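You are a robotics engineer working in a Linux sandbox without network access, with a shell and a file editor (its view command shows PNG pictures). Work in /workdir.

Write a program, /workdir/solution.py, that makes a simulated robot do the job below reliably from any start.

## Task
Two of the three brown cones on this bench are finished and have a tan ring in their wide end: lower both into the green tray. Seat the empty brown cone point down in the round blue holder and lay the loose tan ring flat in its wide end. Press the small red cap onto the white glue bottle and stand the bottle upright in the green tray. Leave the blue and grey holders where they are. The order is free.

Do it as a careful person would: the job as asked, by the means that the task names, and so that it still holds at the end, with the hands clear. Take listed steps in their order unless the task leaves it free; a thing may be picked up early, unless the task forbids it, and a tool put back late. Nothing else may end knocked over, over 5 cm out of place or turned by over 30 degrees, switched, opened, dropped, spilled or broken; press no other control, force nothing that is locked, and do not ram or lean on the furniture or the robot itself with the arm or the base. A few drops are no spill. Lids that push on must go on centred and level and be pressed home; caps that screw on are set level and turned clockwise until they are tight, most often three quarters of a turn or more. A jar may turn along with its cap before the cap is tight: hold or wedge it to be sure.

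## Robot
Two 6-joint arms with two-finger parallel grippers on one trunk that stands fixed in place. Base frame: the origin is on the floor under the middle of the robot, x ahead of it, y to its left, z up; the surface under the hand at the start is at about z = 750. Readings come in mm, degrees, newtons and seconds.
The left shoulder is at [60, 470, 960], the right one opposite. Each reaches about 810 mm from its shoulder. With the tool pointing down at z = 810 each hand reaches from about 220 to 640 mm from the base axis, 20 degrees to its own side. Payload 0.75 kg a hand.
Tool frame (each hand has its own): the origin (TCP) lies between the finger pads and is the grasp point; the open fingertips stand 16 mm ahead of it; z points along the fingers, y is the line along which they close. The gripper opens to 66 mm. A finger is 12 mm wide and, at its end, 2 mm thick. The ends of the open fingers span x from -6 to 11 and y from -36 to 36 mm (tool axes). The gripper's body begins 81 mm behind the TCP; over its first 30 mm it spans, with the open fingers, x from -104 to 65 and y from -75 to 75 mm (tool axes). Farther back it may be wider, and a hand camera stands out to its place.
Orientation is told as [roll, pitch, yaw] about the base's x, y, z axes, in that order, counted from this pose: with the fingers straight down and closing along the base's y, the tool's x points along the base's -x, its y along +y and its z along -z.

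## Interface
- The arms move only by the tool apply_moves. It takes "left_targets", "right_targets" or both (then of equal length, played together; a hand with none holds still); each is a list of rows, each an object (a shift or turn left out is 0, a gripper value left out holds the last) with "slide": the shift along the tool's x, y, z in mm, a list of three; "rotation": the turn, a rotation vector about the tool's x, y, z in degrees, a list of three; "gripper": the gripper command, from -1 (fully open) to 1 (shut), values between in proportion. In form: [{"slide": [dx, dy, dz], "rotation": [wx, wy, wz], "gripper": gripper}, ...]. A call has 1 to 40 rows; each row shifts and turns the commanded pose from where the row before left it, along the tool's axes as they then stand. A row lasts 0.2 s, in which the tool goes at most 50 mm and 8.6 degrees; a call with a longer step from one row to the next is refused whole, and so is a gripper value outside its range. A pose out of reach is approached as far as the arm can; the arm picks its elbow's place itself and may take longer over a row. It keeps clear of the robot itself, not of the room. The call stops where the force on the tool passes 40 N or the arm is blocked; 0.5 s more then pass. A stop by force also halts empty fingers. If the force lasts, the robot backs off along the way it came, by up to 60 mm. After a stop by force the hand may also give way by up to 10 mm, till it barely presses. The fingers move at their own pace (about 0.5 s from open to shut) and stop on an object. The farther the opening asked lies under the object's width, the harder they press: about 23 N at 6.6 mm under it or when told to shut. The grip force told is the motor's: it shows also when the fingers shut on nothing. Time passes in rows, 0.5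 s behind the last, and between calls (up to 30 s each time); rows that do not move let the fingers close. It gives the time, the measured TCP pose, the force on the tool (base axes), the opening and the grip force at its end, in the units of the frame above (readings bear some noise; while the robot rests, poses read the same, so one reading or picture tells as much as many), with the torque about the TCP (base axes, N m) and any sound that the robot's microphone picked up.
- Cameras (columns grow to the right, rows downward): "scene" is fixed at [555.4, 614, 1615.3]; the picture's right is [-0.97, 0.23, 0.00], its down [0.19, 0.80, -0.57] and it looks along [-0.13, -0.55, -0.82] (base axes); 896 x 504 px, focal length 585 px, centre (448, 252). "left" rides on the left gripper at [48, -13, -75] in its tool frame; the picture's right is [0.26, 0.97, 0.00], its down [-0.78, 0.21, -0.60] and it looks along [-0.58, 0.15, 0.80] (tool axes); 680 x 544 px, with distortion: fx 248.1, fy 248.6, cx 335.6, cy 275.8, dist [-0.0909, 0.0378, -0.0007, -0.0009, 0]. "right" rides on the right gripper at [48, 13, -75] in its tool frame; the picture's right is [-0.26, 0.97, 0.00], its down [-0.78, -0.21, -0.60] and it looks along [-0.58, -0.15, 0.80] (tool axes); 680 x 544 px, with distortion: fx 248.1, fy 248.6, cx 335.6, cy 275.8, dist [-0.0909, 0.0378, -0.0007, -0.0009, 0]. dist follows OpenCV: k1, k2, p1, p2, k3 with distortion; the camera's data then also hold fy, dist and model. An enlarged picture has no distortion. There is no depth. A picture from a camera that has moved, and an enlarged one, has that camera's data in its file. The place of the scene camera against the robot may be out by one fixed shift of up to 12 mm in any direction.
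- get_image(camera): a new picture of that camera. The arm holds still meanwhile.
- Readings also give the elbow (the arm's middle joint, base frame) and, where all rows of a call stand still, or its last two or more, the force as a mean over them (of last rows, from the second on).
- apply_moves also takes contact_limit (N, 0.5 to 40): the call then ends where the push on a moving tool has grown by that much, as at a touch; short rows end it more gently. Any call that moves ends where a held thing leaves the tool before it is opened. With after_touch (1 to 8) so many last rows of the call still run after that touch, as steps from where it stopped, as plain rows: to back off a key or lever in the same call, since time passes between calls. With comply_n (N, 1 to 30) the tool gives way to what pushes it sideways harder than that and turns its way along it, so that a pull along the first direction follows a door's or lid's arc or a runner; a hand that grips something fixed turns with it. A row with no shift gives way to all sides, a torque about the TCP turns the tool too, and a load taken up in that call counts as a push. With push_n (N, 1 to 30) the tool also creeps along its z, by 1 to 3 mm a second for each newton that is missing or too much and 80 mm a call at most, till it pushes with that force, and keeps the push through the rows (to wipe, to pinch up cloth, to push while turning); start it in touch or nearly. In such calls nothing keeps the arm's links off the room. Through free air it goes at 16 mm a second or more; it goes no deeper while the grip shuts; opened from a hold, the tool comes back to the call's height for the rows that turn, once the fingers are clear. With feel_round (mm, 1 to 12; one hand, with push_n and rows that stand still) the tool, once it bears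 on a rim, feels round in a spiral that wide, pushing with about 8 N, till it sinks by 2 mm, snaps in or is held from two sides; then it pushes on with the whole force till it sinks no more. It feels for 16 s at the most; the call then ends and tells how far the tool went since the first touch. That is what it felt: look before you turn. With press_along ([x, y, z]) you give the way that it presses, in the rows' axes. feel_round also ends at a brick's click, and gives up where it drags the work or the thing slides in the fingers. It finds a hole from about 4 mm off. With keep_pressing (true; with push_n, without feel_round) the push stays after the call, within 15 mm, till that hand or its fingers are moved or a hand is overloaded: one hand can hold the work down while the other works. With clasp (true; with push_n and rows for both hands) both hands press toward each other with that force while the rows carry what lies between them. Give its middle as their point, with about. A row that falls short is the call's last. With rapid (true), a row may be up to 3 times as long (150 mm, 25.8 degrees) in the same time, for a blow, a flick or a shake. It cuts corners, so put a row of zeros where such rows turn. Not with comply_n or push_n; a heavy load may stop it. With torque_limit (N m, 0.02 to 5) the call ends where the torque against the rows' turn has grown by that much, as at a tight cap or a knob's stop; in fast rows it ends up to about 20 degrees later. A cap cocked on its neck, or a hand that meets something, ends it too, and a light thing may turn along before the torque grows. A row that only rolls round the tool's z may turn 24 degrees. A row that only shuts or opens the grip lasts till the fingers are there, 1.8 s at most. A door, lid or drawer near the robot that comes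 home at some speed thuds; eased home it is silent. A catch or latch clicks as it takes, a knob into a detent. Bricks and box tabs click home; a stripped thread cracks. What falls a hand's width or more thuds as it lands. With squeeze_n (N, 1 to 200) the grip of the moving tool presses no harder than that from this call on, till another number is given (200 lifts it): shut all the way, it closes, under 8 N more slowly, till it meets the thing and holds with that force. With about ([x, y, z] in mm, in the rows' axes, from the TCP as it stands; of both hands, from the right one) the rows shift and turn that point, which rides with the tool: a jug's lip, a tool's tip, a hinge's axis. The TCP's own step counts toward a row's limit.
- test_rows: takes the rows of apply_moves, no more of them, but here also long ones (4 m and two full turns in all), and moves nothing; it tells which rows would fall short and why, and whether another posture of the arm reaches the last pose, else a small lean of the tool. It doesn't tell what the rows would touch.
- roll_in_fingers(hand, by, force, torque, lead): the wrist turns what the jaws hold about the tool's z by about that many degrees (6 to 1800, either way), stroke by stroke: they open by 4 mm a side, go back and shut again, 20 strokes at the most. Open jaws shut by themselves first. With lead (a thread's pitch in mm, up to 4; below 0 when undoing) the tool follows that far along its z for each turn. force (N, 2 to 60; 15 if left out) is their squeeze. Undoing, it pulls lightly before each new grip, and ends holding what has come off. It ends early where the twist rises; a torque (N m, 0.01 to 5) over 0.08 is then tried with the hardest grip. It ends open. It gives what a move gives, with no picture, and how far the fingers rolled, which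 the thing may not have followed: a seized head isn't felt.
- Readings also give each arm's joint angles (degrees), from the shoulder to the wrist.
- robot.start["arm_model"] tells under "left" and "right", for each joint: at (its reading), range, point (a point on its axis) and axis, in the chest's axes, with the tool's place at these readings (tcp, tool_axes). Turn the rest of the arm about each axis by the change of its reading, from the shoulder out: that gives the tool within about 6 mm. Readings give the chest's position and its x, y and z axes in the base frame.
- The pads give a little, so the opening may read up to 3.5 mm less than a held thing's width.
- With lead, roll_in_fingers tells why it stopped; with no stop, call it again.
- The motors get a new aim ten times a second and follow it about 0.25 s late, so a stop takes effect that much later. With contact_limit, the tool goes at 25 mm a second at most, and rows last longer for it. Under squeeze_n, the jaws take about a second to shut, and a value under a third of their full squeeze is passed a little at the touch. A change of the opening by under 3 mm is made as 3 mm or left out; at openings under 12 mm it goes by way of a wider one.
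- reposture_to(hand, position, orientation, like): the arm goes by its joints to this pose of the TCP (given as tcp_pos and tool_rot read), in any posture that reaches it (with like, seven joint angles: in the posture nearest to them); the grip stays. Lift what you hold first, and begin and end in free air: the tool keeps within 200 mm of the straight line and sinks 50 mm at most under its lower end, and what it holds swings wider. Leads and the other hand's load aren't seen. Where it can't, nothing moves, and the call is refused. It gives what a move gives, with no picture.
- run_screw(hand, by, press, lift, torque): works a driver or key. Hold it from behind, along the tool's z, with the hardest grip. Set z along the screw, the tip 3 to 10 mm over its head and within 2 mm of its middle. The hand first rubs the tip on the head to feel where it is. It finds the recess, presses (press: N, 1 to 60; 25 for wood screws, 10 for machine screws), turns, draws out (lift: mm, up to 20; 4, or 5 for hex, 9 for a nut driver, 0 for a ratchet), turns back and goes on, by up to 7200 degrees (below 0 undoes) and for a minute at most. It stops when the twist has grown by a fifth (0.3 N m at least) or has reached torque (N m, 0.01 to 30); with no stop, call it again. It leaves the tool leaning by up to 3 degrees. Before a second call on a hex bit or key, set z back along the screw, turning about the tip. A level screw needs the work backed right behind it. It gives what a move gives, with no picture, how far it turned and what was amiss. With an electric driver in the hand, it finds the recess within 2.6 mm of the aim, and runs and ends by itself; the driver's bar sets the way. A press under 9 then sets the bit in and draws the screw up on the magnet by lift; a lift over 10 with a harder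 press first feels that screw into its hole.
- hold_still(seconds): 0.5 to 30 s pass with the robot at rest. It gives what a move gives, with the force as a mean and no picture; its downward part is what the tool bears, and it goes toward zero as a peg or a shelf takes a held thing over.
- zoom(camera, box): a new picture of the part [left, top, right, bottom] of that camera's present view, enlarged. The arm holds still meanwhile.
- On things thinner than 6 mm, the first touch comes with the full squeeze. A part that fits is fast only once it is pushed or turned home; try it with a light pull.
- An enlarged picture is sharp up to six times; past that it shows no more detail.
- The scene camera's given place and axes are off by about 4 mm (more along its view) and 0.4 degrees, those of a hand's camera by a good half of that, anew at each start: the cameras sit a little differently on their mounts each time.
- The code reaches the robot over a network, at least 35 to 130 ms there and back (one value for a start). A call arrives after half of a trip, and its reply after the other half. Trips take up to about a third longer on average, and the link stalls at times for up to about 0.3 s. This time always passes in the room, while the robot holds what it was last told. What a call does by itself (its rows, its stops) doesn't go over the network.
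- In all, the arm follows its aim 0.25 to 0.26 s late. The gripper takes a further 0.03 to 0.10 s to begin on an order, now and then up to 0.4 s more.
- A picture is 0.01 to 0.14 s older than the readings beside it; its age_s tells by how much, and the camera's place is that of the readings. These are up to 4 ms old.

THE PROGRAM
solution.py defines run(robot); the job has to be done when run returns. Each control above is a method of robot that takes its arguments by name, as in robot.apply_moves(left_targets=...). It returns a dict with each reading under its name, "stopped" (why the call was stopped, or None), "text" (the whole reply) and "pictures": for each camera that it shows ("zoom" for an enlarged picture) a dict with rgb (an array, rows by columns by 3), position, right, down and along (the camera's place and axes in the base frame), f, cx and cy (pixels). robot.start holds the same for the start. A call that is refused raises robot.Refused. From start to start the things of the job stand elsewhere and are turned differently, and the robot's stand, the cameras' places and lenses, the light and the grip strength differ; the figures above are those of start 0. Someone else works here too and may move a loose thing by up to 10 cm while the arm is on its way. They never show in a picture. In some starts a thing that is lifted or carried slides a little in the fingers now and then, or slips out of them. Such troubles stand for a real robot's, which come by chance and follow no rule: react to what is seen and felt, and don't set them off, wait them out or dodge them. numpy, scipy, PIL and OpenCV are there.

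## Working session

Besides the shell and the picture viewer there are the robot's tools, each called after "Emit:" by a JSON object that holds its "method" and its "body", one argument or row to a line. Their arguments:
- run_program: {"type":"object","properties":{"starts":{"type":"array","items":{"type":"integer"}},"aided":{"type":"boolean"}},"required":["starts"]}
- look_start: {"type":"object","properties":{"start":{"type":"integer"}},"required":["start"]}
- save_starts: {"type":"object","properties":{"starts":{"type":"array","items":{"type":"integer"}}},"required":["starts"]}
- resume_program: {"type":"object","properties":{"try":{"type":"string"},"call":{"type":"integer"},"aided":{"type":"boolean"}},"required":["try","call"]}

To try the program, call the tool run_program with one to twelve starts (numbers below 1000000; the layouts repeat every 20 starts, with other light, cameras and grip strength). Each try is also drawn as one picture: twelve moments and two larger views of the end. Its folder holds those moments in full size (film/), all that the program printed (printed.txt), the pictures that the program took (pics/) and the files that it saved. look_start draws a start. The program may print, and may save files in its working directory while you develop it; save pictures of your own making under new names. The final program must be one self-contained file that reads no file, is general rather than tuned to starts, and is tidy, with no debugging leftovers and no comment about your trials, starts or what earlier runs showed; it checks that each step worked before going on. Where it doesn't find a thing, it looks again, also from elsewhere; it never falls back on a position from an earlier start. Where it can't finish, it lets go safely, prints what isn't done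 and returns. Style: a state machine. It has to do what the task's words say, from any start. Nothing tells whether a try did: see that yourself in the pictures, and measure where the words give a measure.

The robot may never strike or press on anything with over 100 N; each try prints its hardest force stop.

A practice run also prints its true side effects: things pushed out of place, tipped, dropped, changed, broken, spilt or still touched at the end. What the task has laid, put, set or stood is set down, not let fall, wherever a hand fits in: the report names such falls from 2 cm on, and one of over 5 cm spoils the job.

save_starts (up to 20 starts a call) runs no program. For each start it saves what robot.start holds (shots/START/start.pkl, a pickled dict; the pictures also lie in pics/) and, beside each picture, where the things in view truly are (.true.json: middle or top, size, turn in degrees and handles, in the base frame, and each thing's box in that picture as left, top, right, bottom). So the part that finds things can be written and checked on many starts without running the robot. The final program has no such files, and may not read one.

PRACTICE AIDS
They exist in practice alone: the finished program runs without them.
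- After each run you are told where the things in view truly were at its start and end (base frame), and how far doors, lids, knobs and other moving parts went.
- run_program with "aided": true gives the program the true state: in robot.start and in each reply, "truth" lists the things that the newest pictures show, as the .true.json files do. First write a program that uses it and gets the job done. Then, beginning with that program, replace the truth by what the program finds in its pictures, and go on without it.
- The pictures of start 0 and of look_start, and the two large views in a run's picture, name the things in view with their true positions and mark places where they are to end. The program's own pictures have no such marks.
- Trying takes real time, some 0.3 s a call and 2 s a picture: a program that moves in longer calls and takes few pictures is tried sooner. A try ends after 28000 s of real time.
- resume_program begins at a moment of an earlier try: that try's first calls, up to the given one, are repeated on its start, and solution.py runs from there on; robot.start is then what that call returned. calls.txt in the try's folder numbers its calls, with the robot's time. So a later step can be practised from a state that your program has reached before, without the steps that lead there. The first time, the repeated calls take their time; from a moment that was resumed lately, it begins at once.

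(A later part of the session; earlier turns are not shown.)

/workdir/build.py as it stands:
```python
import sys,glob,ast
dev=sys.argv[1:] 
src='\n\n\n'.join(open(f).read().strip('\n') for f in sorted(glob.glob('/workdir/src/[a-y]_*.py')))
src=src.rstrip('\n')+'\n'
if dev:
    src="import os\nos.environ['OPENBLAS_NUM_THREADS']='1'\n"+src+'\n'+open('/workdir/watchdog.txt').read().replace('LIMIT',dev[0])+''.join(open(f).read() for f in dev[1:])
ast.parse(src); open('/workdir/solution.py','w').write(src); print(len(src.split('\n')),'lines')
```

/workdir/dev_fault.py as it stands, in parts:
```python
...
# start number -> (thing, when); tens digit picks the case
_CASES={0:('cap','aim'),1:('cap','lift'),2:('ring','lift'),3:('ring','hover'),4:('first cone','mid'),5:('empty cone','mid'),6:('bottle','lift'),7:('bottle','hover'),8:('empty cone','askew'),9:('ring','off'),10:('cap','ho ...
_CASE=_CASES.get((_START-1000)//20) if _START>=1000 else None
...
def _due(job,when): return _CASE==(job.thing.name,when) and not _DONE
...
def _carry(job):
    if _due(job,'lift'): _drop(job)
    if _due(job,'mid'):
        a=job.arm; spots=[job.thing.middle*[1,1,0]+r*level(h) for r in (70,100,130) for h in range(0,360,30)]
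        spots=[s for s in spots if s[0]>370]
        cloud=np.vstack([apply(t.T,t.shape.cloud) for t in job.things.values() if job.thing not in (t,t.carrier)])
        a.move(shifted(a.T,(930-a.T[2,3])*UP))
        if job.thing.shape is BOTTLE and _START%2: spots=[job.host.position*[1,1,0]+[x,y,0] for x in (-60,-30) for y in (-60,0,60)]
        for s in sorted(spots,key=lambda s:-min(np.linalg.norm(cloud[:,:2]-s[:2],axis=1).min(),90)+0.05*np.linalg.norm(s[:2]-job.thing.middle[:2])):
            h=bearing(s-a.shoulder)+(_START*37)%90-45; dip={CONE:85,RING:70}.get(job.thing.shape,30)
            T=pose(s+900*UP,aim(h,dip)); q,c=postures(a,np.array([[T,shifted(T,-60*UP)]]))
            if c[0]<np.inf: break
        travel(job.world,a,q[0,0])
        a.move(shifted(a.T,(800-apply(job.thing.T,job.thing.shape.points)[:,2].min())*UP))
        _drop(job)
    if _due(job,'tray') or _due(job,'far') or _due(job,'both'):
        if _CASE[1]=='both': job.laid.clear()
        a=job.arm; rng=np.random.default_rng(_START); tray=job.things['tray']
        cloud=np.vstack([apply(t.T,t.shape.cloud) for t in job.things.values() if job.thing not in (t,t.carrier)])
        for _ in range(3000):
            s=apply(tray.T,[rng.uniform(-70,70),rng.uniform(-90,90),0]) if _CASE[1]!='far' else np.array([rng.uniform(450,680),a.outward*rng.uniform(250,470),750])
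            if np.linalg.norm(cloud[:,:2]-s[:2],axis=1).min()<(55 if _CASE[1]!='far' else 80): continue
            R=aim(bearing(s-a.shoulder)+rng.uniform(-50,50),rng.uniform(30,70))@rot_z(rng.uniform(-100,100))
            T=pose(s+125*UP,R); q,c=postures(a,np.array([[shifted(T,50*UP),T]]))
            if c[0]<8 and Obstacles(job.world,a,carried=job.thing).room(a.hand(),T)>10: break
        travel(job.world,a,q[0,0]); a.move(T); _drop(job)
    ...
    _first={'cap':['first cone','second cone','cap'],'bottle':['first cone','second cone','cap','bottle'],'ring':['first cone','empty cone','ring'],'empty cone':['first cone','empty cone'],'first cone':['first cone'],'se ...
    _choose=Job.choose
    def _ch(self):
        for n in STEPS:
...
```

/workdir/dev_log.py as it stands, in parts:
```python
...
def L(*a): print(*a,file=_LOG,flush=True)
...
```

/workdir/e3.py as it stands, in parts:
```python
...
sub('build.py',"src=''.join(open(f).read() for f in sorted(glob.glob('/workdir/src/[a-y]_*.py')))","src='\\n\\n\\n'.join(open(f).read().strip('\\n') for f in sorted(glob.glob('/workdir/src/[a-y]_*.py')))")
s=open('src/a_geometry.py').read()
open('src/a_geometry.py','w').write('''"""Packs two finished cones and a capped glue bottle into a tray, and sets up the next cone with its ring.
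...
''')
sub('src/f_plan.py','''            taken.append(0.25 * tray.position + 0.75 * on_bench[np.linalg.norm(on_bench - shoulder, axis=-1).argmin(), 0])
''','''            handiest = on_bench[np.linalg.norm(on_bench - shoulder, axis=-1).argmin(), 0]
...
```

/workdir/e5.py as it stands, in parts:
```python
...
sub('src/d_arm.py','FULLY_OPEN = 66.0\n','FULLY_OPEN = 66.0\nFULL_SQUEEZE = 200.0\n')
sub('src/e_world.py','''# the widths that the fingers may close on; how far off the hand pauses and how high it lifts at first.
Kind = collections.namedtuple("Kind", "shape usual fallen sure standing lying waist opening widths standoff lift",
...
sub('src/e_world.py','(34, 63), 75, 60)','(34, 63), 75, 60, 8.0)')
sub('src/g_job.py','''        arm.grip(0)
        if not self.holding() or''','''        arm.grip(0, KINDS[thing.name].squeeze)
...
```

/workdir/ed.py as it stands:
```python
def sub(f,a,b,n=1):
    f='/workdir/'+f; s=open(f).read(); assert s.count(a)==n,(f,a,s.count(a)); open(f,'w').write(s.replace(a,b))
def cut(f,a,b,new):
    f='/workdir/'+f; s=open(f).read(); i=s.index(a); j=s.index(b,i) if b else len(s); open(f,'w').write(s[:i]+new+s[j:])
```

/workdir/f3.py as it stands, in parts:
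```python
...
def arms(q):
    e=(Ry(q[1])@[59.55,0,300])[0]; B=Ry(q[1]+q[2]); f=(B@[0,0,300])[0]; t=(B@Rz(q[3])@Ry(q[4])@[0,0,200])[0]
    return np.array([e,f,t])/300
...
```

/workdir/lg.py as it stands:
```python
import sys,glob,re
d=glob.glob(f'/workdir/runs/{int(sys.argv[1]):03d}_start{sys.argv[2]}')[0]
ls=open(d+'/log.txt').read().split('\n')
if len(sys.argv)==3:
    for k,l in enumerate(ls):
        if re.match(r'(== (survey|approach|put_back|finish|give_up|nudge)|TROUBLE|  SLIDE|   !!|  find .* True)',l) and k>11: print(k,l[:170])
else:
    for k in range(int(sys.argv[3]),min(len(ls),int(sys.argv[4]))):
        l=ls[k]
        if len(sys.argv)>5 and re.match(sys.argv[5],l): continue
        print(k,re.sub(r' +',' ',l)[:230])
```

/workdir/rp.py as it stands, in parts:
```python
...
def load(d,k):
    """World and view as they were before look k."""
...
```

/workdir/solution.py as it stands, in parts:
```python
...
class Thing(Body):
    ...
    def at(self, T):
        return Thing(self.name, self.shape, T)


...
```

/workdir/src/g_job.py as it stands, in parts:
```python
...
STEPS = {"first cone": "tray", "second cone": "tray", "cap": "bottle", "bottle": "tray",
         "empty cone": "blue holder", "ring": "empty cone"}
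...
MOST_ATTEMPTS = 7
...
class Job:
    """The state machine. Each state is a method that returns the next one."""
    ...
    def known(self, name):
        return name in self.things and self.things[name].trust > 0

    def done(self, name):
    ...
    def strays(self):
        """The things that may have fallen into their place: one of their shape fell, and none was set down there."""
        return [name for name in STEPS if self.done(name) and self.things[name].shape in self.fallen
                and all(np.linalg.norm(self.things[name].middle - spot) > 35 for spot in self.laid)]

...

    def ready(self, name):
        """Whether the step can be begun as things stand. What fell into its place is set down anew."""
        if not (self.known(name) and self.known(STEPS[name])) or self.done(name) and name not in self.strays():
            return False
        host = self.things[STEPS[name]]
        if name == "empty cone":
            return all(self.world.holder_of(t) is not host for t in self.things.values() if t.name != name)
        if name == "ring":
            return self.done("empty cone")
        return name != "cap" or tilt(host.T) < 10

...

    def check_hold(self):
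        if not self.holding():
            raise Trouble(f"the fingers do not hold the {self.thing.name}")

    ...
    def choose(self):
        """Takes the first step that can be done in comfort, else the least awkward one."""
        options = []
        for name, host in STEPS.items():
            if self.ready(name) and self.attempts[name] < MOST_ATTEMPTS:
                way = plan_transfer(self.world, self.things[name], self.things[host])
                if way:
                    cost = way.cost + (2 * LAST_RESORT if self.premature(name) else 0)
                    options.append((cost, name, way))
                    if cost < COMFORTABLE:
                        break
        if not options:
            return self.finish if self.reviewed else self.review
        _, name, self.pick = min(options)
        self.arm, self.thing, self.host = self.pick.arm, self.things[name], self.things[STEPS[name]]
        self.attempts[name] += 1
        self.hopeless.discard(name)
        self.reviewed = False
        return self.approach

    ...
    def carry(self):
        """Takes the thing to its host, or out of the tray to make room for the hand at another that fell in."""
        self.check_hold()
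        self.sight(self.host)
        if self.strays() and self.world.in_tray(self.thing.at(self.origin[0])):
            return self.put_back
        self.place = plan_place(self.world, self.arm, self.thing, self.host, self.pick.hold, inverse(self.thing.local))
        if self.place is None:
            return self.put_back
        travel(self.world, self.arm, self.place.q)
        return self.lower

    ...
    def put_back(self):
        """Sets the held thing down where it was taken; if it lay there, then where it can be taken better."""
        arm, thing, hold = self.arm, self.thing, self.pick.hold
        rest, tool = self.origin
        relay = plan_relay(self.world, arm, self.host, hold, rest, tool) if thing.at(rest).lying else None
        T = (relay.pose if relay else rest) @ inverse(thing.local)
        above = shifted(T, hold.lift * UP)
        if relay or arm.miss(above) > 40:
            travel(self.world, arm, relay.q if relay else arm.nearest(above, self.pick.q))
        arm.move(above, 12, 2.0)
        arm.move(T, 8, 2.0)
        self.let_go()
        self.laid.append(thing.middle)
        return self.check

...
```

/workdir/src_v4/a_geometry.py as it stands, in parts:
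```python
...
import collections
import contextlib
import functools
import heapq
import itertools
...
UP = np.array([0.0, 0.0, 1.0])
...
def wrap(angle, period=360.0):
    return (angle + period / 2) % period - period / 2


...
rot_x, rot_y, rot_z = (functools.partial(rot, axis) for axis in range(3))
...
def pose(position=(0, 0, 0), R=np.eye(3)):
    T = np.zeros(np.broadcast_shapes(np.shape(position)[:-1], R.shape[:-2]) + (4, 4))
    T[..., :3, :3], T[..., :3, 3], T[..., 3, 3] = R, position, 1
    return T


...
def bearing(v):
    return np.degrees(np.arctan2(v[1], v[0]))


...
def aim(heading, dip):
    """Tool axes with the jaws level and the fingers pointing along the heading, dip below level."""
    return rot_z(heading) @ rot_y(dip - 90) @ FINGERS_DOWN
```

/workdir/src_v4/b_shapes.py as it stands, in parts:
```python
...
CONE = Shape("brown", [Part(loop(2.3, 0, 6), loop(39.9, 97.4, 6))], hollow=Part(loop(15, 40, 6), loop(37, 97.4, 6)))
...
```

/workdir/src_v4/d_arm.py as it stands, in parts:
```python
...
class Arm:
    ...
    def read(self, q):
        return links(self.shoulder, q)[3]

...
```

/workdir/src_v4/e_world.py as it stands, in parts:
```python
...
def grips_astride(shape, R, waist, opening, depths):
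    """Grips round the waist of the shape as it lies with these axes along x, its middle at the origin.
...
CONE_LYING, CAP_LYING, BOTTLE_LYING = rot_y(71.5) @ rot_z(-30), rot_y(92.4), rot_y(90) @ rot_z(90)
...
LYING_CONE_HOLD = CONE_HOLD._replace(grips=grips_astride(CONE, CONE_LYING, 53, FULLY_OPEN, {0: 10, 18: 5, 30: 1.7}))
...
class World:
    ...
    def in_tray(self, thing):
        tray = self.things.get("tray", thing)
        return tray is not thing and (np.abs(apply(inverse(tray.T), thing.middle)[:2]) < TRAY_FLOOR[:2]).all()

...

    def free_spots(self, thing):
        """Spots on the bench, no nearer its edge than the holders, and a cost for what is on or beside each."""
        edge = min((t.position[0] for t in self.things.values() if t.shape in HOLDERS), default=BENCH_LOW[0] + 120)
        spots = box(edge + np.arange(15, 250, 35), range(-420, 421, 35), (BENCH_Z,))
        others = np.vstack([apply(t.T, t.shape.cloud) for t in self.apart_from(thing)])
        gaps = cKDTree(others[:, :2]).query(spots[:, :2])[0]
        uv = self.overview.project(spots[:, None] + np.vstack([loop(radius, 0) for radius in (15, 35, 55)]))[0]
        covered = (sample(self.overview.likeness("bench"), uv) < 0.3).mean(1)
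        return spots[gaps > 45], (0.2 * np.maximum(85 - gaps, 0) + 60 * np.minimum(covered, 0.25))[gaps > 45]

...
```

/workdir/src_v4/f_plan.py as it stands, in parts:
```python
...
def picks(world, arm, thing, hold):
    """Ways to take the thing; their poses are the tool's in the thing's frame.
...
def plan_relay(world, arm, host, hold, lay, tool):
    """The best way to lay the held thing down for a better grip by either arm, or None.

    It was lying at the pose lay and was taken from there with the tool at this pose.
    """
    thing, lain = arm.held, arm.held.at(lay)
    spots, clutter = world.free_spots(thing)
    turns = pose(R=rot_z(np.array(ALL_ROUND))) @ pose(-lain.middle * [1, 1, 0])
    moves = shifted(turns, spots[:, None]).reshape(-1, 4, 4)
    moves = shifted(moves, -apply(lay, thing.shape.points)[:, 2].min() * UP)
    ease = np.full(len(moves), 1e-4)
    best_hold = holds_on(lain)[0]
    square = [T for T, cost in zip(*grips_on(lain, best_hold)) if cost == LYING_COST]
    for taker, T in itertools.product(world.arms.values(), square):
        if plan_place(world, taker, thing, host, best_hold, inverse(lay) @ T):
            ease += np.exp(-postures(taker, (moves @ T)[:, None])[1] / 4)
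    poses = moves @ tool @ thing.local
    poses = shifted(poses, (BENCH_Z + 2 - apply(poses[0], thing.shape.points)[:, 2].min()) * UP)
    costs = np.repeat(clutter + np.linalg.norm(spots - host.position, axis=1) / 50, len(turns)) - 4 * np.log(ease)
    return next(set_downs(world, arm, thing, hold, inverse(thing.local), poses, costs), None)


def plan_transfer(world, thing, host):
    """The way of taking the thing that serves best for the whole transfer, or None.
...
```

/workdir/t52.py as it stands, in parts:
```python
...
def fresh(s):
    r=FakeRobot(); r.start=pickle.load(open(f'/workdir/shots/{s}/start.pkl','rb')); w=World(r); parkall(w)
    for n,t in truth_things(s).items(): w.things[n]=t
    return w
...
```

```bash
cd /workdir && cat > t63.py <<'E'
from t53 import *
R=pickle.load(open('uncov.pkl','rb'))
H={}
for waist,opening,depths in ((40,56,{0:8,18:4,30:1.5}),(30,44,{0:6,18:3,30:1}),(22,38,{0:4,18:2}),(40,44,{0:8,18:4,30:1.5}),(30,34,{0:6,18:3,30:1})):
    H[waist,opening]=LYING_CONE_HOLD._replace(grips=grips_astride(CONE,CONE_LYING,waist,opening,depths),opening=opening)
print({k:len(h.grips) for k,h in H.items()},len(LYING_CONE_HOLD.grips))
def one(r):
    s,T,F=r; w=fresh(s); t=w.things['second cone']; t.local=T; t.handled=True; w.things['first cone'].local=F; tray=w.things['tray']
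    near=min(w.arms.values(),key=lambda a:np.linalg.norm(t.middle-a.shoulder))
    c=[min([getattr(next(picks(w,a,t,h),None),'cost',np.inf) for a in w.arms.values()]) for h in H.values()]
    return [s,np.linalg.norm((t.middle-near.shoulder)[:2]),*(t.middle-tray.position)[:2],bearing(t.T[:3,2]),wrap(bearing(t.T[:3,2])-bearing(t.middle-near.shoulder),360)]+c
if __name__=='__main__':
    with mp.Pool(2) as p: O=np.array(p.map(one,R))
    np.set_printoptions(precision=0,suppress=True,linewidth=200); print(O); print((O[:,6:]<1e9).sum(0),(O[:,6:].min(1)<1e9).sum())
E
OPENBLAS_NUM_THREADS=1 python t63.py
```

```text
{(40, 56): 297, (30, 44): 171, (22, 38): 116, (40, 44): 100, (30, 34): 21} 345
[[   0.  723.    4.  -76.   54.   93.   inf   inf   inf   inf   inf]
 [   0.  771.   79.  -54.  -77.  -43.   inf   inf   inf   inf   inf]
 [   1.  560.  -95.  -93.   20.  -22.   inf   inf   inf   inf   inf]
 [   1.  746.  102.   46. -142. -107.   inf   inf   inf   inf   inf]
 [   1.  712.   79.  -69.  104.   69.   inf   inf   inf   inf   inf]
 [   4.  592.  -80.   48.   81.   50.   inf   inf   inf   inf   inf]
 [   5.  609.  -28.  -93.   20.   -7.   inf   inf   inf   inf   inf]
 [   6.  679.   35.  -90.   21.   -7.   inf   inf   inf   inf   inf]
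 [   7.  751.   74.   60.   21.  -11.   inf   inf   inf   inf   inf]
 [   7.  726.   79.    1.  -17.  -46.   inf   inf   inf   inf   inf]
 [   8.  736.   11.   71.  -67.  -28.   inf   inf   inf   inf   inf]
 [   8.  693.   58.  -93.   20.   -7.   inf   inf   inf   inf   inf]
 [   9.  705.  -34.   93.  -20.   22.   inf   inf   inf   inf   inf]
 [  10.  647.   26.   93.  -20.   14.   inf   inf   inf   inf   inf]
 [  11.  591.  -53.  -93.   20.  -19.   inf   inf   inf   inf   inf]
 [  11.  607.  -31.  -93.   20.  -18.   inf   inf   inf   inf   inf]
 [  12.  589.  -47.   87.  -34.    4.   inf   inf   inf   inf   inf]
 [  13.  728.    4.   74.  -15.  -48.   inf   inf   inf   inf   inf]
 [  13.  752.   82.  -21.   11.  -12.   inf   inf   inf   inf   inf]
 [  13.  751.   80.  -19.   40.   17.   inf   inf   inf   inf   inf]
 [  13.  777.  113.  -31.  130.  108.   inf   inf   inf   inf   inf]
 [  14.  666.   26.  -93.   20.  -16.   inf   inf   inf   inf   inf]
 [  14.  584.  -49.   93.  -20.   18.   inf   inf   inf   inf   inf]
 [  14.  703.   26.   -2.   59.  100.  116.   inf   inf   inf   inf]
 [  15.  751.   60.   54.   76.   41.   inf   inf   inf   inf   inf]
 [  16.  709.   -9.   79.  -48.  -87.   inf   inf   inf   inf   inf]
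 [  16.  540. -118.  -58.   70.   35.   inf   inf   inf   inf   inf]
 [  17.  753.   96.    6. -158. -121.   inf   inf   inf   inf   inf]
 [  19.  744.   25.   75.  -18.  -56.   inf   inf   inf   inf   inf]
 [  19.  743.   40.   54.  140.  103.   inf   inf   inf   inf   inf]
 [  19.  645.   15.  -92.   20.   -7.   inf   inf   inf   inf   inf]
 [  19.  724.   48.    8.   57.   24.   inf   inf   58.   inf  103.]]
[1 0 1 0 1] 2
```

```bash
cd /workdir && sed -n 1,30p src/a_geometry.py && python - <<'E'
from ed import *
f='src/g_job.py'
sub(f,'''    def ready(self, name):
        """Whether the step can be begun as things stand. What fell into its place is set down anew."""
        if not (self.known(name) and self.known(STEPS[name])) or self.done(name) and name not in self.strays():
            return False
''','''    def obstructions(self):
        """The things that have to come out of the tray again before a stray can be taken."""
        for name in self.strays():
            stray, host = self.things[name], self.things[STEPS[name]]
            others = [other for other in STEPS if STEPS[other] == "tray" and other != name and self.done(other)
                      and self.attempts[other] < MOST_ATTEMPTS / 2]
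            if others and not plan_transfer(self.world, stray, host):
                if plan_transfer(self.world.without(others), stray, host):
                    return others
        return []

    def ready(self, name):
        """Whether the step can be begun as things stand."""
        if not (self.known(name) and self.known(STEPS[name])) or self.attempts[name] >= MOST_ATTEMPTS:
            return False
''')
sub(f,'''        """Takes the first step that can be done in comfort, else the least awkward one."""
        options = []
        for name, host in STEPS.items():
            if self.ready(name) and self.attempts[name] < MOST_ATTEMPTS:
''','''        """Takes the first step that can be done in comfort, else the least awkward one. Strays are set down anew."""
        options, again = [], self.strays() + self.obstructions()
        for name, host in STEPS.items():
            if self.ready(name) and (name in again or not self.done(name)):
''')
sub(f,'''        if self.strays() and self.world.in_tray(self.thing.at(self.origin[0])):
            return self.put_back
''','''        if self.in_the_way():
            return self.put_back
''')
sub(f,'''        """Takes the thing to its host, or out of the tray to make room for the hand at another that fell in."""
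''','')
sub(f,'''    def check_hold(self):''','''    def in_the_way(self):
        """Whether the held thing was taken from the tray while a stray still lies there."""
        return self.strays() and self.world.in_tray(self.thing.at(self.origin[0]))

    def check_hold(self):''')
sub(f,'''        """Sets the held thing down where it was taken; if it lay there, then where it can be taken better."""
''','''        """Sets the held thing down where it was taken; if it lay or was in the way there, on a better spot."""
''')
sub(f,'''        relay = plan_relay(self.world, arm, self.host, hold, rest, tool) if thing.at(rest).lying else None
''','''        elsewhere = thing.at(rest).lying or self.in_the_way()
        relay = plan_relay(self.world, arm, self.host, hold, rest, tool) if elsewhere else None
''')
f='src/f_plan.py'
sub(f,'''    """The best way to lay the held thing down for a better grip by either arm, or None.

    It was lying at the pose lay and was taken from there with the tool at this pose.
''','''    """The best way to set the held thing on the bench, if lying then for a better grip by either arm, or None.

    It was resting at the pose lay and was taken from there with the tool at this pose.
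''')
f='src/e_world.py'
sub(f,'''    def free_spots(self, thing):''','''    def without(self, names):
        """The world as it would be without these things and what rides on them."""
        world, gone = copy.copy(self), [self.things[name] for name in names]
        world.things = {name: t for name, t in self.things.items() if t not in gone and t.carrier not in gone}
        return world

    def free_spots(self, thing):''')
sub('src/a_geometry.py','import contextlib\n','import contextlib\nimport copy\n')
E
python build.py; awk 'length>120' solution.py; python unused.py; cat lib.py | head -20
```

```text
"""Packs two finished cones and a capped glue bottle into a tray, and sets up the next cone with its ring.

Every thing on the bench is modelled as a few convex parts. Each picture is used to fit their outlines
to its edges, which corrects the poses of the things together with the errors of the cameras and of
the soft arms. Grips and places are chosen by what the arms can reach with room to spare. The state
machine (class Job, at the end) moves one thing at a time:

    survey -> choose -> approach -> grip -> carry -> lower -> [thread -> press] -> release -> check

and then chooses again. Any trouble leads to recover, and from there to another look at the bench.
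"""

import collections
import contextlib
import functools
import heapq
import itertools
import re

import cv2
import numpy as np
from scipy.spatial import ConvexHull, cKDTree
from scipy.spatial.transform import Rotation

# ---------------------------------------------------------------- geometry
# Lengths are in mm and angles in degrees. A pose is a 4 x 4 matrix.

BENCH_Z = 750.0
UP = np.array([0.0, 0.0, 1.0])
FINGERS_DOWN = np.diag([-1.0, 1.0, -1.0])
2085 lines
['_']
import os
os.environ['OPENBLAS_NUM_THREADS']='1'; os.environ['OMP_NUM_THREADS']='1'
import glob,json,pickle,time,sys
for _f in sorted(glob.glob('/workdir/src/[a-y]_*.py')):
    exec(compile(open(_f).read(),_f,'exec'))
np.set_printoptions(precision=2,suppress=True,linewidth=190)
def loadpic(p):
    c=json.load(open(p+'.json')); c['rgb']=np.ascontiguousarray(cv2.imread(p+'.png')[...,::-1]); return c
def draw(view,things,others=(),s=1):
    im=cv2.resize((255*(view.rgb/255.)**0.7).astype(np.uint8),None,fx=s,fy=s,interpolation=cv2.INTER_CUBIC)
    for t in things:
        o=Outline(view,t,list(things)+list(others)+view.blinds)
        if o.count<1: continue
        off,w=o.measure(4)
        for uv,d,ww in zip(o.uv,off,w):
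            col=(0,255,0) if ww>0.4 and abs(d)<1.5 else (255,0,255)
            x,y=np.round((uv+0.5)*s-0.5).astype(int); im[max(y,0):y+2,max(x,0):x+2]=col
    return im
def truth_things(s):
    th={}
```

```bash
cd /workdir && python - <<'E'
from ed import *
f='dev_fault.py'
sub(f,"28:('second cone','both')}","28:('second cone','both'),29:('second cone','hemmed')}")
sub(f,"or _due(job,'both'):","or _due(job,'both') or _due(job,'hemmed'):")
sub(f,"    _choose=Job.choose\n","""    if _CASE[1]=='hemmed':
        _first=['first cone','second cone','cap','bottle']; _pt=plan_transfer
        def plan_transfer(w,t,h):
            job=_LAST['job']; b=w.things.get('bottle')
            if t.name=='second cone' and not _DONE and not job.done('bottle'): return None
            if t.name in job.strays() and b and w.in_tray(b): return None
            return _pt(w,t,h)
    _choose=Job.choose
""")
E
python build.py 2400 dev_log.py dev_fault.py
```

```text
2284 lines
```

Emit:
{"method": "run_program", "body": {
  "starts": [1580,1586,1591,1597]
}}

```text
start 1580: the program ran to its end; ended at 261 s after 146 calls; force stops 0; side effects: finished cone was dropped, not set down; picture: runs/045_start1580/film.png
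truly, at the start (base frame, mm): finished cone middle [405.0, 243.0, 804.0], turned -90.0 degrees; green packing tray middle [620.0, 93.0, 775.0], turned -90.0 degrees; finished cone middle [450.0, -97.0, 804.0], turned -90.0 degrees; brown cone middle [636.0, 342.0, 799.0], turned -153.0 degrees; blue cone holder top [405.0, 243.0, 755.0], turned -90.0 degrees; tan ring middle [374.0, 381.0, 758.0], turned -14.0 degrees; glue bottle middle [395.0, -4.0, 804.0], turned 101.0 degrees; green packing tray top [620.0, 93.0, 754.0], turned -90.0 degrees; cone holder middle [450.0, -97.0, 776.0], turned -90.0 degrees; glue bottle cap middle [400.0, -180.0, 767.0], turned -90.0 degrees; cone holder middle [405.0, 243.0, 776.0], turned -90.0 degrees
truly, at the end (base frame, mm): finished cone middle [595.0, 109.0, 772.0], turned -3.0 degrees; green packing tray middle [621.0, 93.0, 775.0], turned -90.0 degrees; finished cone middle [727.0, 86.0, 772.0], turned 140.0 degrees; brown cone middle [636.0, 342.0, 799.0], turned -153.0 degrees; blue cone holder top [405.0, 243.0, 755.0], turned -90.0 degrees; tan ring middle [374.0, 381.0, 758.0], turned -14.0 degrees; glue bottle middle [521.0, 53.0, 808.0], turned 128.0 degrees; green packing tray top [621.0, 93.0, 754.0], turned -90.0 degrees; cone holder middle [405.0, 243.0, 776.0], turned -90.0 degrees; cone holder middle [450.0, -97.0, 776.0], turned -91.0 degrees; glue bottle cap middle [521.0, 53.0, 849.0], turned -81.0 degrees
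carry: stopped: slipped (injected)
Not done: the empty cone is not seated in the blue holder; the ring does not lie flat in its cone; the second cone fell into its place

start 1586: the program ran to its end; ended at 1234 s after 483 calls; force stops 0; side effects: finished cone is still touched; picture: runs/045_start1586/film.png
truly, at the start (base frame, mm): finished cone middle [405.0, 82.0, 804.0], turned -90.0 degrees; green packing tray middle [620.0, -53.0, 775.0], turned 93.0 degrees; finished cone middle [450.0, -258.0, 804.0], turned -90.0 degrees; brown cone middle [623.0, 177.0, 799.0], turned -112.0 degrees; blue cone holder top [405.0, 82.0, 755.0], turned -90.0 degrees; tan ring middle [422.0, 302.0, 758.0], turned 133.0 degrees; glue bottle middle [384.0, -118.0, 804.0], turned -94.0 degrees; green packing tray top [620.0, -53.0, 754.0], turned 93.0 degrees; glue bottle cap middle [400.0, -180.0, 767.0], turned -90.0 degrees; cone holder middle [450.0, -258.0, 776.0], turned -90.0 degrees; cone holder middle [405.0, 82.0, 776.0], turned -90.0 degrees
truly, at the end (base frame, mm): finished cone middle [560.0, 10.0, 772.0], turned 78.0 degrees; green packing tray middle [620.0, -53.0, 775.0], turned 93.0 degrees; finished cone middle [165.0, -247.0, 1009.0], turned -123.0 degrees; brown cone middle [623.0, 177.0, 799.0], turned -112.0 degrees; blue cone holder top [404.0, 82.0, 755.0], turned -90.0 degrees; tan ring middle [422.0, 302.0, 758.0], turned 133.0 degrees; glue bottle middle [520.0, -97.0, 808.0], turned -55.0 degrees; green packing tray top [620.0, -53.0, 754.0], turned 93.0 degrees; cone holder middle [404.0, 82.0, 776.0], turned -90.0 degrees; cone holder middle [450.0, -258.0, 776.0], turned -90.0 degrees; glue bottle cap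 middle [520.0, -97.0, 849.0], turned 47.0 degrees
carry: stopped: slipped (injected)
lower: the second cone has slid in the fingers
approach: the second cone is gone
approach: the second cone is gone
approach: the second cone is gone
approach: the second cone is gone
Not done: a finished cone is not in the tray; the empty cone is not seated in the blue holder; the ring does not lie flat in its cone

start 1591: the program ran to its end; ended at 402 s after 190 calls; force stops 0; side effects: finished cone is still touched; picture: runs/045_start1591/film.png
truly, at the start (base frame, mm): finished cone middle [355.0, 147.0, 804.0], turned -90.0 degrees; green packing tray middle [570.0, -3.0, 775.0], turned -90.0 degrees; finished cone middle [400.0, -193.0, 804.0], turned -90.0 degrees; brown cone middle [543.0, 250.0, 799.0], turned -45.0 degrees; blue cone holder top [355.0, 147.0, 755.0], turned -90.0 degrees; tan ring middle [460.0, 373.0, 758.0], turned -15.0 degrees; glue bottle middle [329.0, -59.0, 804.0], turned -147.0 degrees; green packing tray top [570.0, -3.0, 754.0], turned -90.0 degrees; glue bottle cap middle [350.0, 70.0, 767.0], turned -90.0 degrees; cone holder middle [400.0, -193.0, 776.0], turned -90.0 degrees; cone holder middle [355.0, 147.0, 776.0], turned -90.0 degrees; marker pen middle [650.0, -253.0, 759.0], turned -90.0 degrees
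truly, at the end (base frame, mm): finished cone middle [548.0, 18.0, 772.0], turned 27.0 degrees; green packing tray middle [570.0, -3.0, 775.0], turned -90.0 degrees; finished cone middle [179.0, -264.0, 1014.0], turned -112.0 degrees; brown cone middle [543.0, 250.0, 799.0], turned -45.0 degrees; blue cone holder top [354.0, 147.0, 755.0], turned -90.0 degrees; tan ring middle [460.0, 373.0, 758.0], turned -15.0 degrees; glue bottle middle [470.0, 78.0, 808.0], turned 177.0 degrees; green packing tray top [570.0, -3.0, 754.0], turned -90.0 degrees; cone holder middle [354.0, 147.0, 776.0], turned -90.0 degrees; cone holder middle [399.0, -193.0, 776.0], turned -90.0 degrees; glue bottle cap middle [470.0, 78.0, 849.0], turned 141.0 degrees
truly, parts that move: drill chuck turns from 0 (shut) to 360 (open) degrees: 0 at the start, 0 to 0 on the way, 0 at the end; drill quill slides from 0 (shut) to 46 (open) mm: -0 at the start, -0 to -0 on the way, -0 at the end; drill switch turns from -12 (shut) to 12 (open) degrees: -12 at the start, -12 to -12 on the way, -12 at the end
carry: stopped: slipped (injected)
Not done: a finished cone is not in the tray; the empty cone is not seated in the blue holder; the ring does not lie flat in its cone

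start 1597: the program ran to its end; ended at 272 s after 149 calls; force stops 0; side effects: finished cone is still touched; picture: runs/045_start1597/film.png
truly, at the start (base frame, mm): finished cone middle [355.0, 166.0, 804.0], turned -90.0 degrees; green packing tray middle [570.0, 16.0, 775.0], turned -90.0 degrees; finished cone middle [400.0, -174.0, 804.0], turned -90.0 degrees; brown cone middle [630.0, 207.0, 799.0], turned -106.0 degrees; blue cone holder top [355.0, 166.0, 755.0], turned -90.0 degrees; tan ring middle [518.0, 274.0, 758.0], turned 171.0 degrees; glue bottle middle [362.0, -62.0, 804.0], turned 133.0 degrees; green packing tray top [570.0, 16.0, 754.0], turned -90.0 degrees; cone holder middle [355.0, 166.0, 776.0], turned -90.0 degrees; glue bottle cap middle [350.0, 70.0, 767.0], turned -90.0 degrees; cone holder middle [400.0, -174.0, 776.0], turned -90.0 degrees
truly, at the end (base frame, mm): finished cone middle [550.0, 38.0, 772.0], turned 28.0 degrees; green packing tray middle [570.0, 16.0, 775.0], turned -90.0 degrees; finished cone middle [190.0, -238.0, 1005.0], turned -59.0 degrees; brown cone middle [630.0, 207.0, 799.0], turned -106.0 degrees; blue cone holder top [355.0, 166.0, 755.0], turned -90.0 degrees; tan ring middle [518.0, 274.0, 758.0], turned 171.0 degrees; glue bottle middle [471.0, 97.0, 808.0], turned -156.0 degrees; green packing tray top [570.0, 16.0, 754.0], turned -90.0 degrees; cone holder middle [355.0, 166.0, 776.0], turned -90.0 degrees; cone holder middle [399.0, -175.0, 776.0], turned -90.0 degrees; glue bottle cap middle [471.0, 97.0, 849.0], turned -113.0 degrees
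carry: stopped: slipped (injected)
Not done: a finished cone is not in the tray; the empty cone is not seated in the blue holder; the ring does not lie flat in its cone
```

```bash
cd /workdir; for s in 1591 1597 1586; do echo "--- $s"; n=$(grep -an "FAULT" runs/045_start$s/log.txt | head -1 | cut -d: -f1); python lg.py 45 $s $((n-3)) $((n+16)) "     errors" | cut -c1-170; done; echo; grep -a "^==" runs/045_start1586/log.txt | tail -40 | cut -c1-70 | awk 'NR%3==0'
```

```text
--- 1591
157  move [ 400.3 -196.5 879.3] calls 113..113 miss 4.6 [-3.7 -0.9 -2.2 -0.2 0.4 0.3] F [-2.5 -0.8 -4. ]
158  move [493.7 -57.9 874.8] calls 117..117 miss 2.9 [-1.3 1.1 -2.1 0.3 0.4 -0.2] F [ 5.2 6.3 -2. ]
159 FAULT ('second cone', 'hemmed')
160  grip 66.0 -> 66.0 0.1
161  grip 0 -> 65.0 29.7
162 == recover second cone call 119 t 210.6 real 313
163  grip 0 -> 65.0 30.0
164 == carry second cone call 120 t 211.6 real 315
165  SLIDE [11.5 0.1 22.2] [-0.2 -3.3 1.6]
166  look 36 right 0.2s tray 0.2 0.97 | firs 1.0 0.63 | seco 1.0 0.55 
168  look 37 scene 0.1s tray 0.8 0.78 | grey 1.0 0.88 | ring 0.8 0.72 | cap 1.0 1.00 | bott 0.3 0.96 | empt 1.0 0.99 | firs 1.0 0.97 | seco 0.8 0.54 
169  way second cone right 7.7 [43. 45. 59. 3. 60. 95.]
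170 == lower second cone call 125 t 220.9 real 331
171  look 38 right 0.2s tray 0.4 0.90 | grey 0.2 0.84 | firs 0.8 0.88 | seco 1.0 0.52 
173  look 39 scene 0.1s tray 0.8 0.77 | grey 1.0 0.83 | ring 0.8 0.72 | empt 1.0 0.99 | firs 1.0 0.99 | seco 0.4 0.77 
174  move [495. -57.8 869.9] calls 128..128 miss 0.6 [ 0.3 0.1 -0.5 0.1 -0. -0.2] F [14.1 13.4 0.9]
175  move [495. -57.8 819.9] calls 129..129 miss 1.1 [ 0.1 -0.1 -1.1 -0.1 -0.1 -0. ] F [-8.5 -6.7 -2.2]
--- 1597
159  move [ 402. -172.9 880.7] calls 105..105 miss 2.3 [ 0. -0.9 -2. -0.3 0.3 0.1] F [-1.9 -2.5 -1.5]
160  move [611.9 -33.8 874.8] calls 109..109 miss 4.8 [-0.2 -0.7 -4.7 -0.2 0.3 0. ] F [ 0.1 1. -2.6]
161 FAULT ('second cone', 'hemmed')
162  grip 66.0 -> 66.0 0.1
163  grip 0 -> 64.8 29.4
164 == recover second cone call 111 t 194.9 real 285
165  grip 0 -> 64.8 29.4
166 == carry second cone call 112 t 195.8 real 286
167  SLIDE [ 5.2 0.1 19.4] [-1.3 -8.4 1.9]
168  look 36 right 0.2s tray 0.2 0.96 | firs 0.4 1.00 | seco 1.0 0.44 
170  look 37 scene 0.2s tray 0.5 0.76 | grey 1.0 0.76 | firs 0.3 0.97 | seco 0.2 0.00 
171  way second cone right 7.0 [ 40. 40. 68. 13. 53. 116.]
172 == lower second cone call 118 t 210.4 real 310
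173  look 38 right 0.2s tray 0.3 0.98 | grey 0.4 0.91 | bott 0.1 0.93 | firs 0.6 0.47 | seco 1.0 0.48 
175  look 39 scene 0.1s tray 0.7 0.84 | grey 1.0 0.76 | seco 0.2 0.95 
176  move [494. -53. 864.5] calls 121..121 miss 1.1 [-0.9 0.5 -0.4 -0.3 -0.1 0.1] F [-9.9 -8.4 -3.2]
177  move [494. -53. 814.5] calls 122..122 miss 0.8 [ 0.1 0.7 -0.4 0. 0.1 -0. ] F [-0.6 0.5 -1.5]
--- 1586
162  move [ 453.1 -266. 883.1] calls 120..120 miss 2.3 [ 1.5 0.5 -1.6 -0.2 -0.3 0.3] F [ 2.1 -0.4 -0.7]
163  move [619.3 -60.8 875.6] calls 122..122 miss 2.2 [-1.3 0.2 -1.7 -0.2 -0.2 0.4] F [-5.5 -3.6 -0.1]
164 FAULT ('second cone', 'hemmed')
165  grip 66.0 -> 66.0 0.1
166  grip 0 -> 65.4 29.7
167 == recover second cone call 124 t 236.1 real 344
168  grip 0 -> 65.4 30.1
169 == carry second cone call 125 t 237.1 real 345
170  look 37 right 0.3s tray 0.2 0.80 | empt 0.1 0.01 | seco 1.0 0.06 | firs 0.7 0.47 
172  look 38 scene 0.1s tray 0.9 0.98 | blue 1.0 1.00 | grey 0.5 0.94 | ring 1.0 0.83 | cap 0.9 0.98 | bott 0.7 0.97 | empt 1.0 0.99 | seco 1.0 0.39 | firs 1.0 0.95 
173  way second cone right 12.6 [31. 53. 48. 9. 47. 94.]
174 == lower second cone call 131 t 251.1 real 370
175  SLIDE [-3.3 -0. 2.8] [ -2. -19.4 1.8]
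176  look 39 right 0.2s tray 0.2 0.95 | bott 0.6 0.94 | seco 0.9 0.55 | firs 0.5 0.93 
178  look 40 scene 0.2s tray 0.9 0.98 | blue 1.0 1.00 | grey 0.9 0.98 | ring 1.0 0.84 | cap 1.0 0.96 | bott 0.7 0.98 | empt 1.0 0.99 | seco 0.7 0.20 | firs 1.0 0.94 
179 TROUBLE the second cone has slid in the fingers
180 == recover second cone call 133 t 251.1 real 373

== grip bottle call 94 t 180.9 real 257
== release bottle call 106 t 198.7 real 291
== approach second cone call 109 t 203.0 real 299
== carry second cone call 125 t 237.1 real 345
== carry second cone call 134 t 252.9 real 375
== check second cone call 148 t 271.0 real 411
== approach second cone call 202 t 426.0 real 728
== choose second cone call 261 t 617.5 real 1085
== survey second cone call 272 t 657.5 real 1166
== recover second cone call 333 t 842.0 real 1541
== approach second cone call 384 t 984.9 real 1841
== choose second cone call 436 t 1115.6 real 2086
== choose second cone call 482 t 1228.1 real 2302
```

View /workdir/runs/045_start1597/film.png

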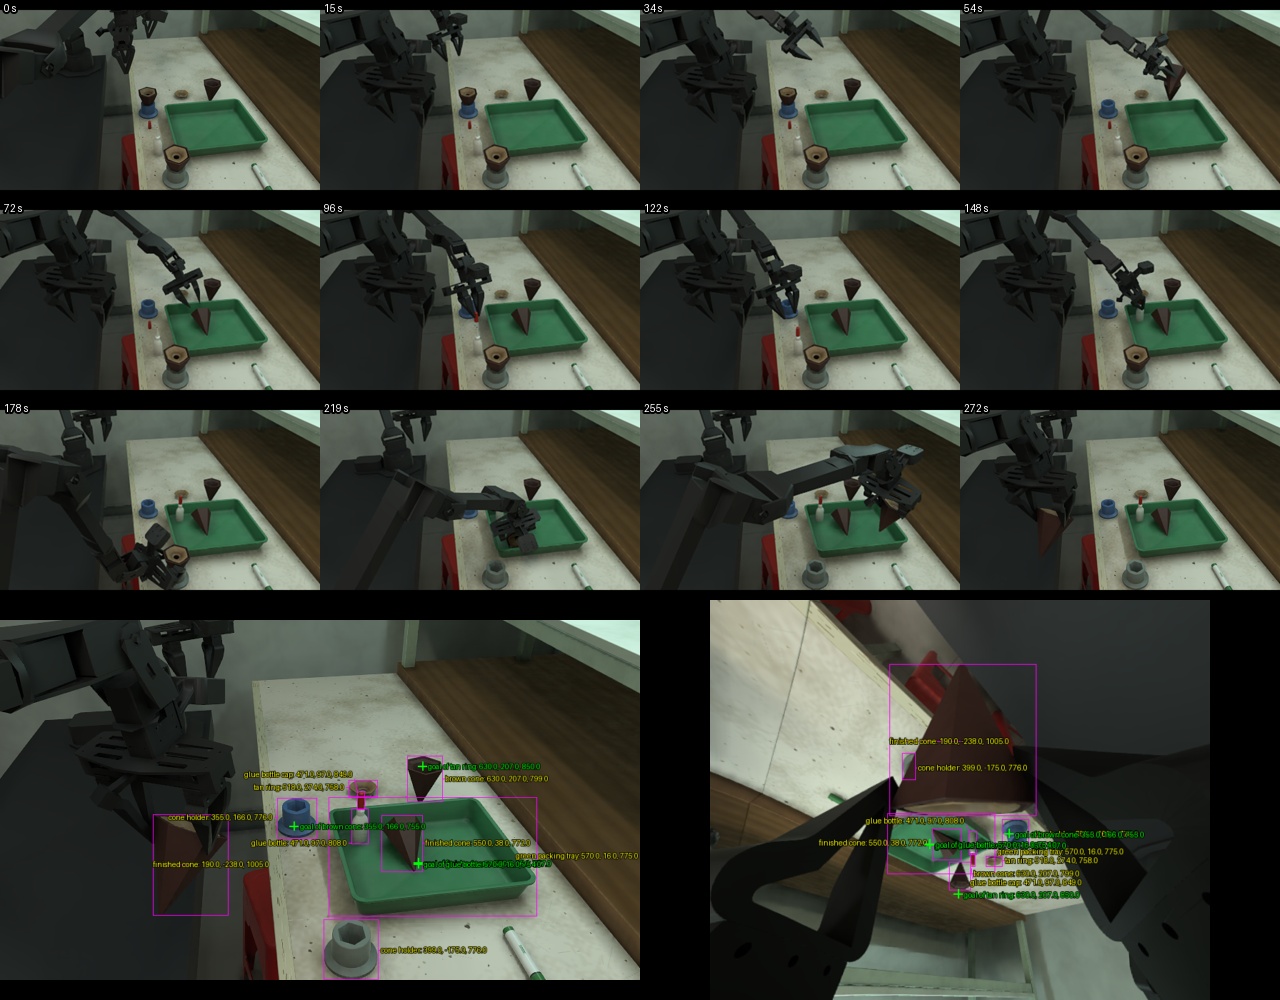

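```bash
cd /workdir && python - <<'E'
import glob,re,collections
# natural runs: openings read when the fingers were re-shut on a held cone, and slides along the cone's axis
ops=[]; sl=[]
for d in sorted(glob.glob('runs/0[1-4]*_start*')):
    if int(d.split('start')[1])>=1000 or 32<=int(d[5:8])<=39: continue
    try: L=open(d+'/log.txt',errors='ignore').read().split('\n')
    except OSError: continue
    st=''
    for n,l in enumerate(L):
        if l.startswith('=='): st=l
        m=re.match(r'\s+grip 0 -> (\S+)',l)
        if m and 'cone' in st: ops.append((float(m[1]),st.split()[1],d[5:]))
        if 'SLIDE' in l and 'cone' in st:
            v=[float(x) for x in re.findall(r'-?\d+\.?\d*',l)][:3]
            ax=next((x for x in L[n:n+3] if 'axis' in x),None)
            if ax:
                a=[float(x)/100 for x in re.findall(r'-?\d+\.?\d*',ax.split('axis')[1])[:3]]
                sl.append((round(sum(x*y for x,y in zip(v,a)),1),d[5:]))
print(len(ops),sorted(ops)[-6:]); print('recover',[o for o in ops if o[1]=='recover']); print(sorted(sl))
E
python - <<'E'
from ed import *
f='dev_fault.py'
sub(f,"            if c[0]<8 and Obstacles","            if _CASE[1]=='hemmed' and ((T@job.thing.local)[2,2]>0.4 or np.linalg.norm((s-a.shoulder)[:2])>640): continue\n            if c[0]<8 and Obstacles")
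sub(f,"T=pose(s+125*UP,R)","T=pose(s+(95 if _CASE[1]=='hemmed' else 125)*UP,R)")
sub(f,"R=aim(bearing(s-a.shoulder)+rng.uniform(-50,50),rng.uniform(30,70))@rot_z(rng.uniform(-100,100))","R=aim(bearing(s-a.shoulder)+rng.uniform(-50,50),rng.uniform(30,70))@rot_z(rng.uniform(-170,170))")
E
cat watchdog.txt; python build.py 720 dev_log.py dev_fault.py
```

```text
446 [(58.6, 'grip', '028_start90'), (58.6, 'grip', '040_start114'), (58.7, 'grip', '029_start103'), (58.9, 'grip', '030_start72'), (59.2, 'grip', '024_start62'), (59.2, 'grip', '028_start85')]
recover [(49.5, 'recover', '010_start1'), (0.0, 'recover', '014_start12'), (45.5, 'recover', '014_start19'), (52.0, 'recover', '014_start19'), (47.3, 'recover', '014_start19'), (0.0, 'recover', '020_start33'), (49.0, 'recover', '020_start33'), (47.8, 'recover', '022_start12'), (0.0, 'recover', '022_start33'), (0.0, 'recover', '022_start33'), (49.3, 'recover', '022_start55'), (47.1, 'recover', '024_start59'), (53.5, 'recover', '028_start88'), (53.5, 'recover', '028_start88'), (48.1, 'recover', '029_start102'), (0.0, 'recover', '029_start94'), (42.5, 'recover', '029_start94'), (0.0, 'recover', '029_start98'), (53.2, 'recover', '029_start99'), (13.0, 'recover', '030_start100'), (12.2, 'recover', '030_start12'), (13.8, 'recover', '030_start12'), (9.7, 'recover', '030_start94'), (0.0, 'recover', '030_start94'), (40.0, 'recover', '030_start94'), (21.6, 'recover', '030_start98'), (12.8, 'recover', '030_start98'), (1.1, 'recover', '030_start98'), (0.0, 'recover', '031_start46'), (3.9, 'recover', '031_start46'), (0.0, 'recover', '040_start109'), (0.0, 'recover', '040_start113'), (55.6, 'recover', '040_start115')]
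[(-4.5, '014_start19'), (-4.2, '029_start102'), (-3.7, '020_start33'), (-3.6, '031_start98'), (-2.7, '015_start39'), (-2.5, '031_start100'), (-2.4, '025_start76'), (-2.2, '022_start33'), (-2.2, '030_start72'), (-1.7, '022_start55'), (-0.7, '029_start94'), (-0.1, '022_start12'), (0.1, '020_start43'), (0.4, '020_start36'), (0.6, '029_start94'), (0.6, '030_start12'), (0.8, '020_start31'), (0.9, '012_start0'), (1.2, '029_start94'), (1.2, '031_start100'), (1.3, '020_start35'), (1.4, '020_start35'), (1.4, '020_start36'), (1.6, '024_start61'), (1.7, '029_start98'), (1.8, '030_start12'), (1.8, '040_start106'), (2.0, '020_start31'), (2.0, '040_start109'), (2.1, '022_start33'), (2.2, '029_start94'), (2.2, '040_start109'), (2.3, '014_start18'), (2.3, '020_start35'), (2.3, '030_start12'), (2.5, '029_start102'), (2.6, '014_start12'), (2.8, '031_start100'), (2.9, '024_start59'), (2.9, '029_start102'), (2.9, '031_start102'), (3.0, '022_start33'), (3.1, '013_start6'), (3.1, '030_start98'), (3.5, '010_start1'), (3.5, '014_start19'), (3.5, '029_start94'), (3.6, '029_start93'), (4.0, '022_start33'), (4.0, '024_start56'), (4.0, '031_start94'), (4.1, '028_start89'), (4.4, '025_start77'), (4.5, '031_start102'), (5.0, '031_start100'), (5.3, '024_start63'), (5.4, '025_start68'), (5.5, '029_start94'), (5.6, '022_start33'), (5.7, '020_start35'), (7.0, '024_start57'), (7.7, '020_start33'), (7.8, '014_start18'), (8.5, '014_start19'), (12.6, '030_start94')]
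import os as _os, threading as _th, sys as _sys
def _dog():
    print('WATCHDOG'); _sys.stdout.flush(); _os._exit(3)
_t=_th.Timer(LIMIT,_dog); _t.daemon=True; _t.start()
2285 lines
```

Emit:
{"method": "run_program", "body": {
  "starts": [1591,1583]
}}

```text
start 1591: the program ran to its end; ended at 372 s after 203 calls; force stops 0; side effects: none; picture: runs/046_start1591/film.png
truly, at the start (base frame, mm): finished cone middle [355.0, 147.0, 804.0], turned -90.0 degrees; green packing tray middle [570.0, -3.0, 775.0], turned -90.0 degrees; finished cone middle [400.0, -193.0, 804.0], turned -90.0 degrees; brown cone middle [543.0, 250.0, 799.0], turned -45.0 degrees; blue cone holder top [355.0, 147.0, 755.0], turned -90.0 degrees; tan ring middle [460.0, 373.0, 758.0], turned -15.0 degrees; glue bottle middle [329.0, -59.0, 804.0], turned -147.0 degrees; green packing tray top [570.0, -3.0, 754.0], turned -90.0 degrees; glue bottle cap middle [350.0, 70.0, 767.0], turned -90.0 degrees; cone holder middle [400.0, -193.0, 776.0], turned -90.0 degrees; cone holder middle [355.0, 147.0, 776.0], turned -90.0 degrees; marker pen middle [650.0, -253.0, 759.0], turned -90.0 degrees
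truly, at the end (base frame, mm): finished cone middle [546.0, 15.0, 772.0], turned 25.0 degrees; green packing tray middle [570.0, -3.0, 775.0], turned -90.0 degrees; finished cone middle [525.0, -66.0, 772.0], turned -82.0 degrees; brown cone middle [543.0, 250.0, 799.0], turned -45.0 degrees; blue cone holder top [354.0, 148.0, 755.0], turned -90.0 degrees; tan ring middle [460.0, 373.0, 758.0], turned -15.0 degrees; glue bottle middle [471.0, 77.0, 808.0], turned 163.0 degrees; green packing tray top [570.0, -3.0, 754.0], turned -90.0 degrees; cone holder middle [354.0, 148.0, 776.0], turned -90.0 degrees; cone holder middle [400.0, -193.0, 776.0], turned -90.0 degrees; glue bottle cap middle [471.0, 77.0, 849.0], turned 134.0 degrees
truly, parts that move: drill chuck turns from 0 (shut) to 360 (open) degrees: 0 at the start, 0 to 0 on the way, 0 at the end
carry: stopped: slipped (injected)
Not done: the empty cone is not seated in the blue holder; the ring does not lie flat in its cone

start 1583: the program ran to its end; ended at 342 s after 200 calls; force stops 0; side effects: none; picture: runs/046_start1583/film.png
truly, at the start (base frame, mm): finished cone middle [405.0, 16.0, 804.0], turned -90.0 degrees; green packing tray middle [620.0, -134.0, 775.0], turned -90.0 degrees; finished cone middle [450.0, -324.0, 804.0], turned -90.0 degrees; brown cone middle [497.0, 139.0, 799.0], turned -68.0 degrees; blue cone holder top [405.0, 16.0, 755.0], turned -90.0 degrees; tan ring middle [384.0, 232.0, 758.0], turned 37.0 degrees; glue bottle middle [400.0, -219.0, 804.0], turned -179.0 degrees; green packing tray top [620.0, -134.0, 754.0], turned -90.0 degrees; cone holder middle [405.0, 16.0, 776.0], turned -90.0 degrees; glue bottle cap middle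 [400.0, -80.0, 767.0], turned -90.0 degrees; cone holder middle [450.0, -324.0, 776.0], turned -90.0 degrees
truly, at the end (base frame, mm): finished cone middle [601.0, -99.0, 772.0], turned 44.0 degrees; green packing tray middle [620.0, -134.0, 775.0], turned -90.0 degrees; finished cone middle [543.0, -201.0, 772.0], turned 97.0 degrees; brown cone middle [497.0, 139.0, 799.0], turned -68.0 degrees; blue cone holder top [405.0, 14.0, 755.0], turned -90.0 degrees; tan ring middle [384.0, 232.0, 758.0], turned 37.0 degrees; glue bottle middle [661.0, -193.0, 808.0], turned -163.0 degrees; green packing tray top [620.0, -134.0, 754.0], turned -90.0 degrees; cone holder middle [449.0, -325.0, 776.0], turned -90.0 degrees; cone holder middle [405.0, 14.0, 776.0], turned -90.0 degrees
carry: stopped: slipped (injected)
Not done: the empty cone is not seated in the blue holder; the ring does not lie flat in its cone
```

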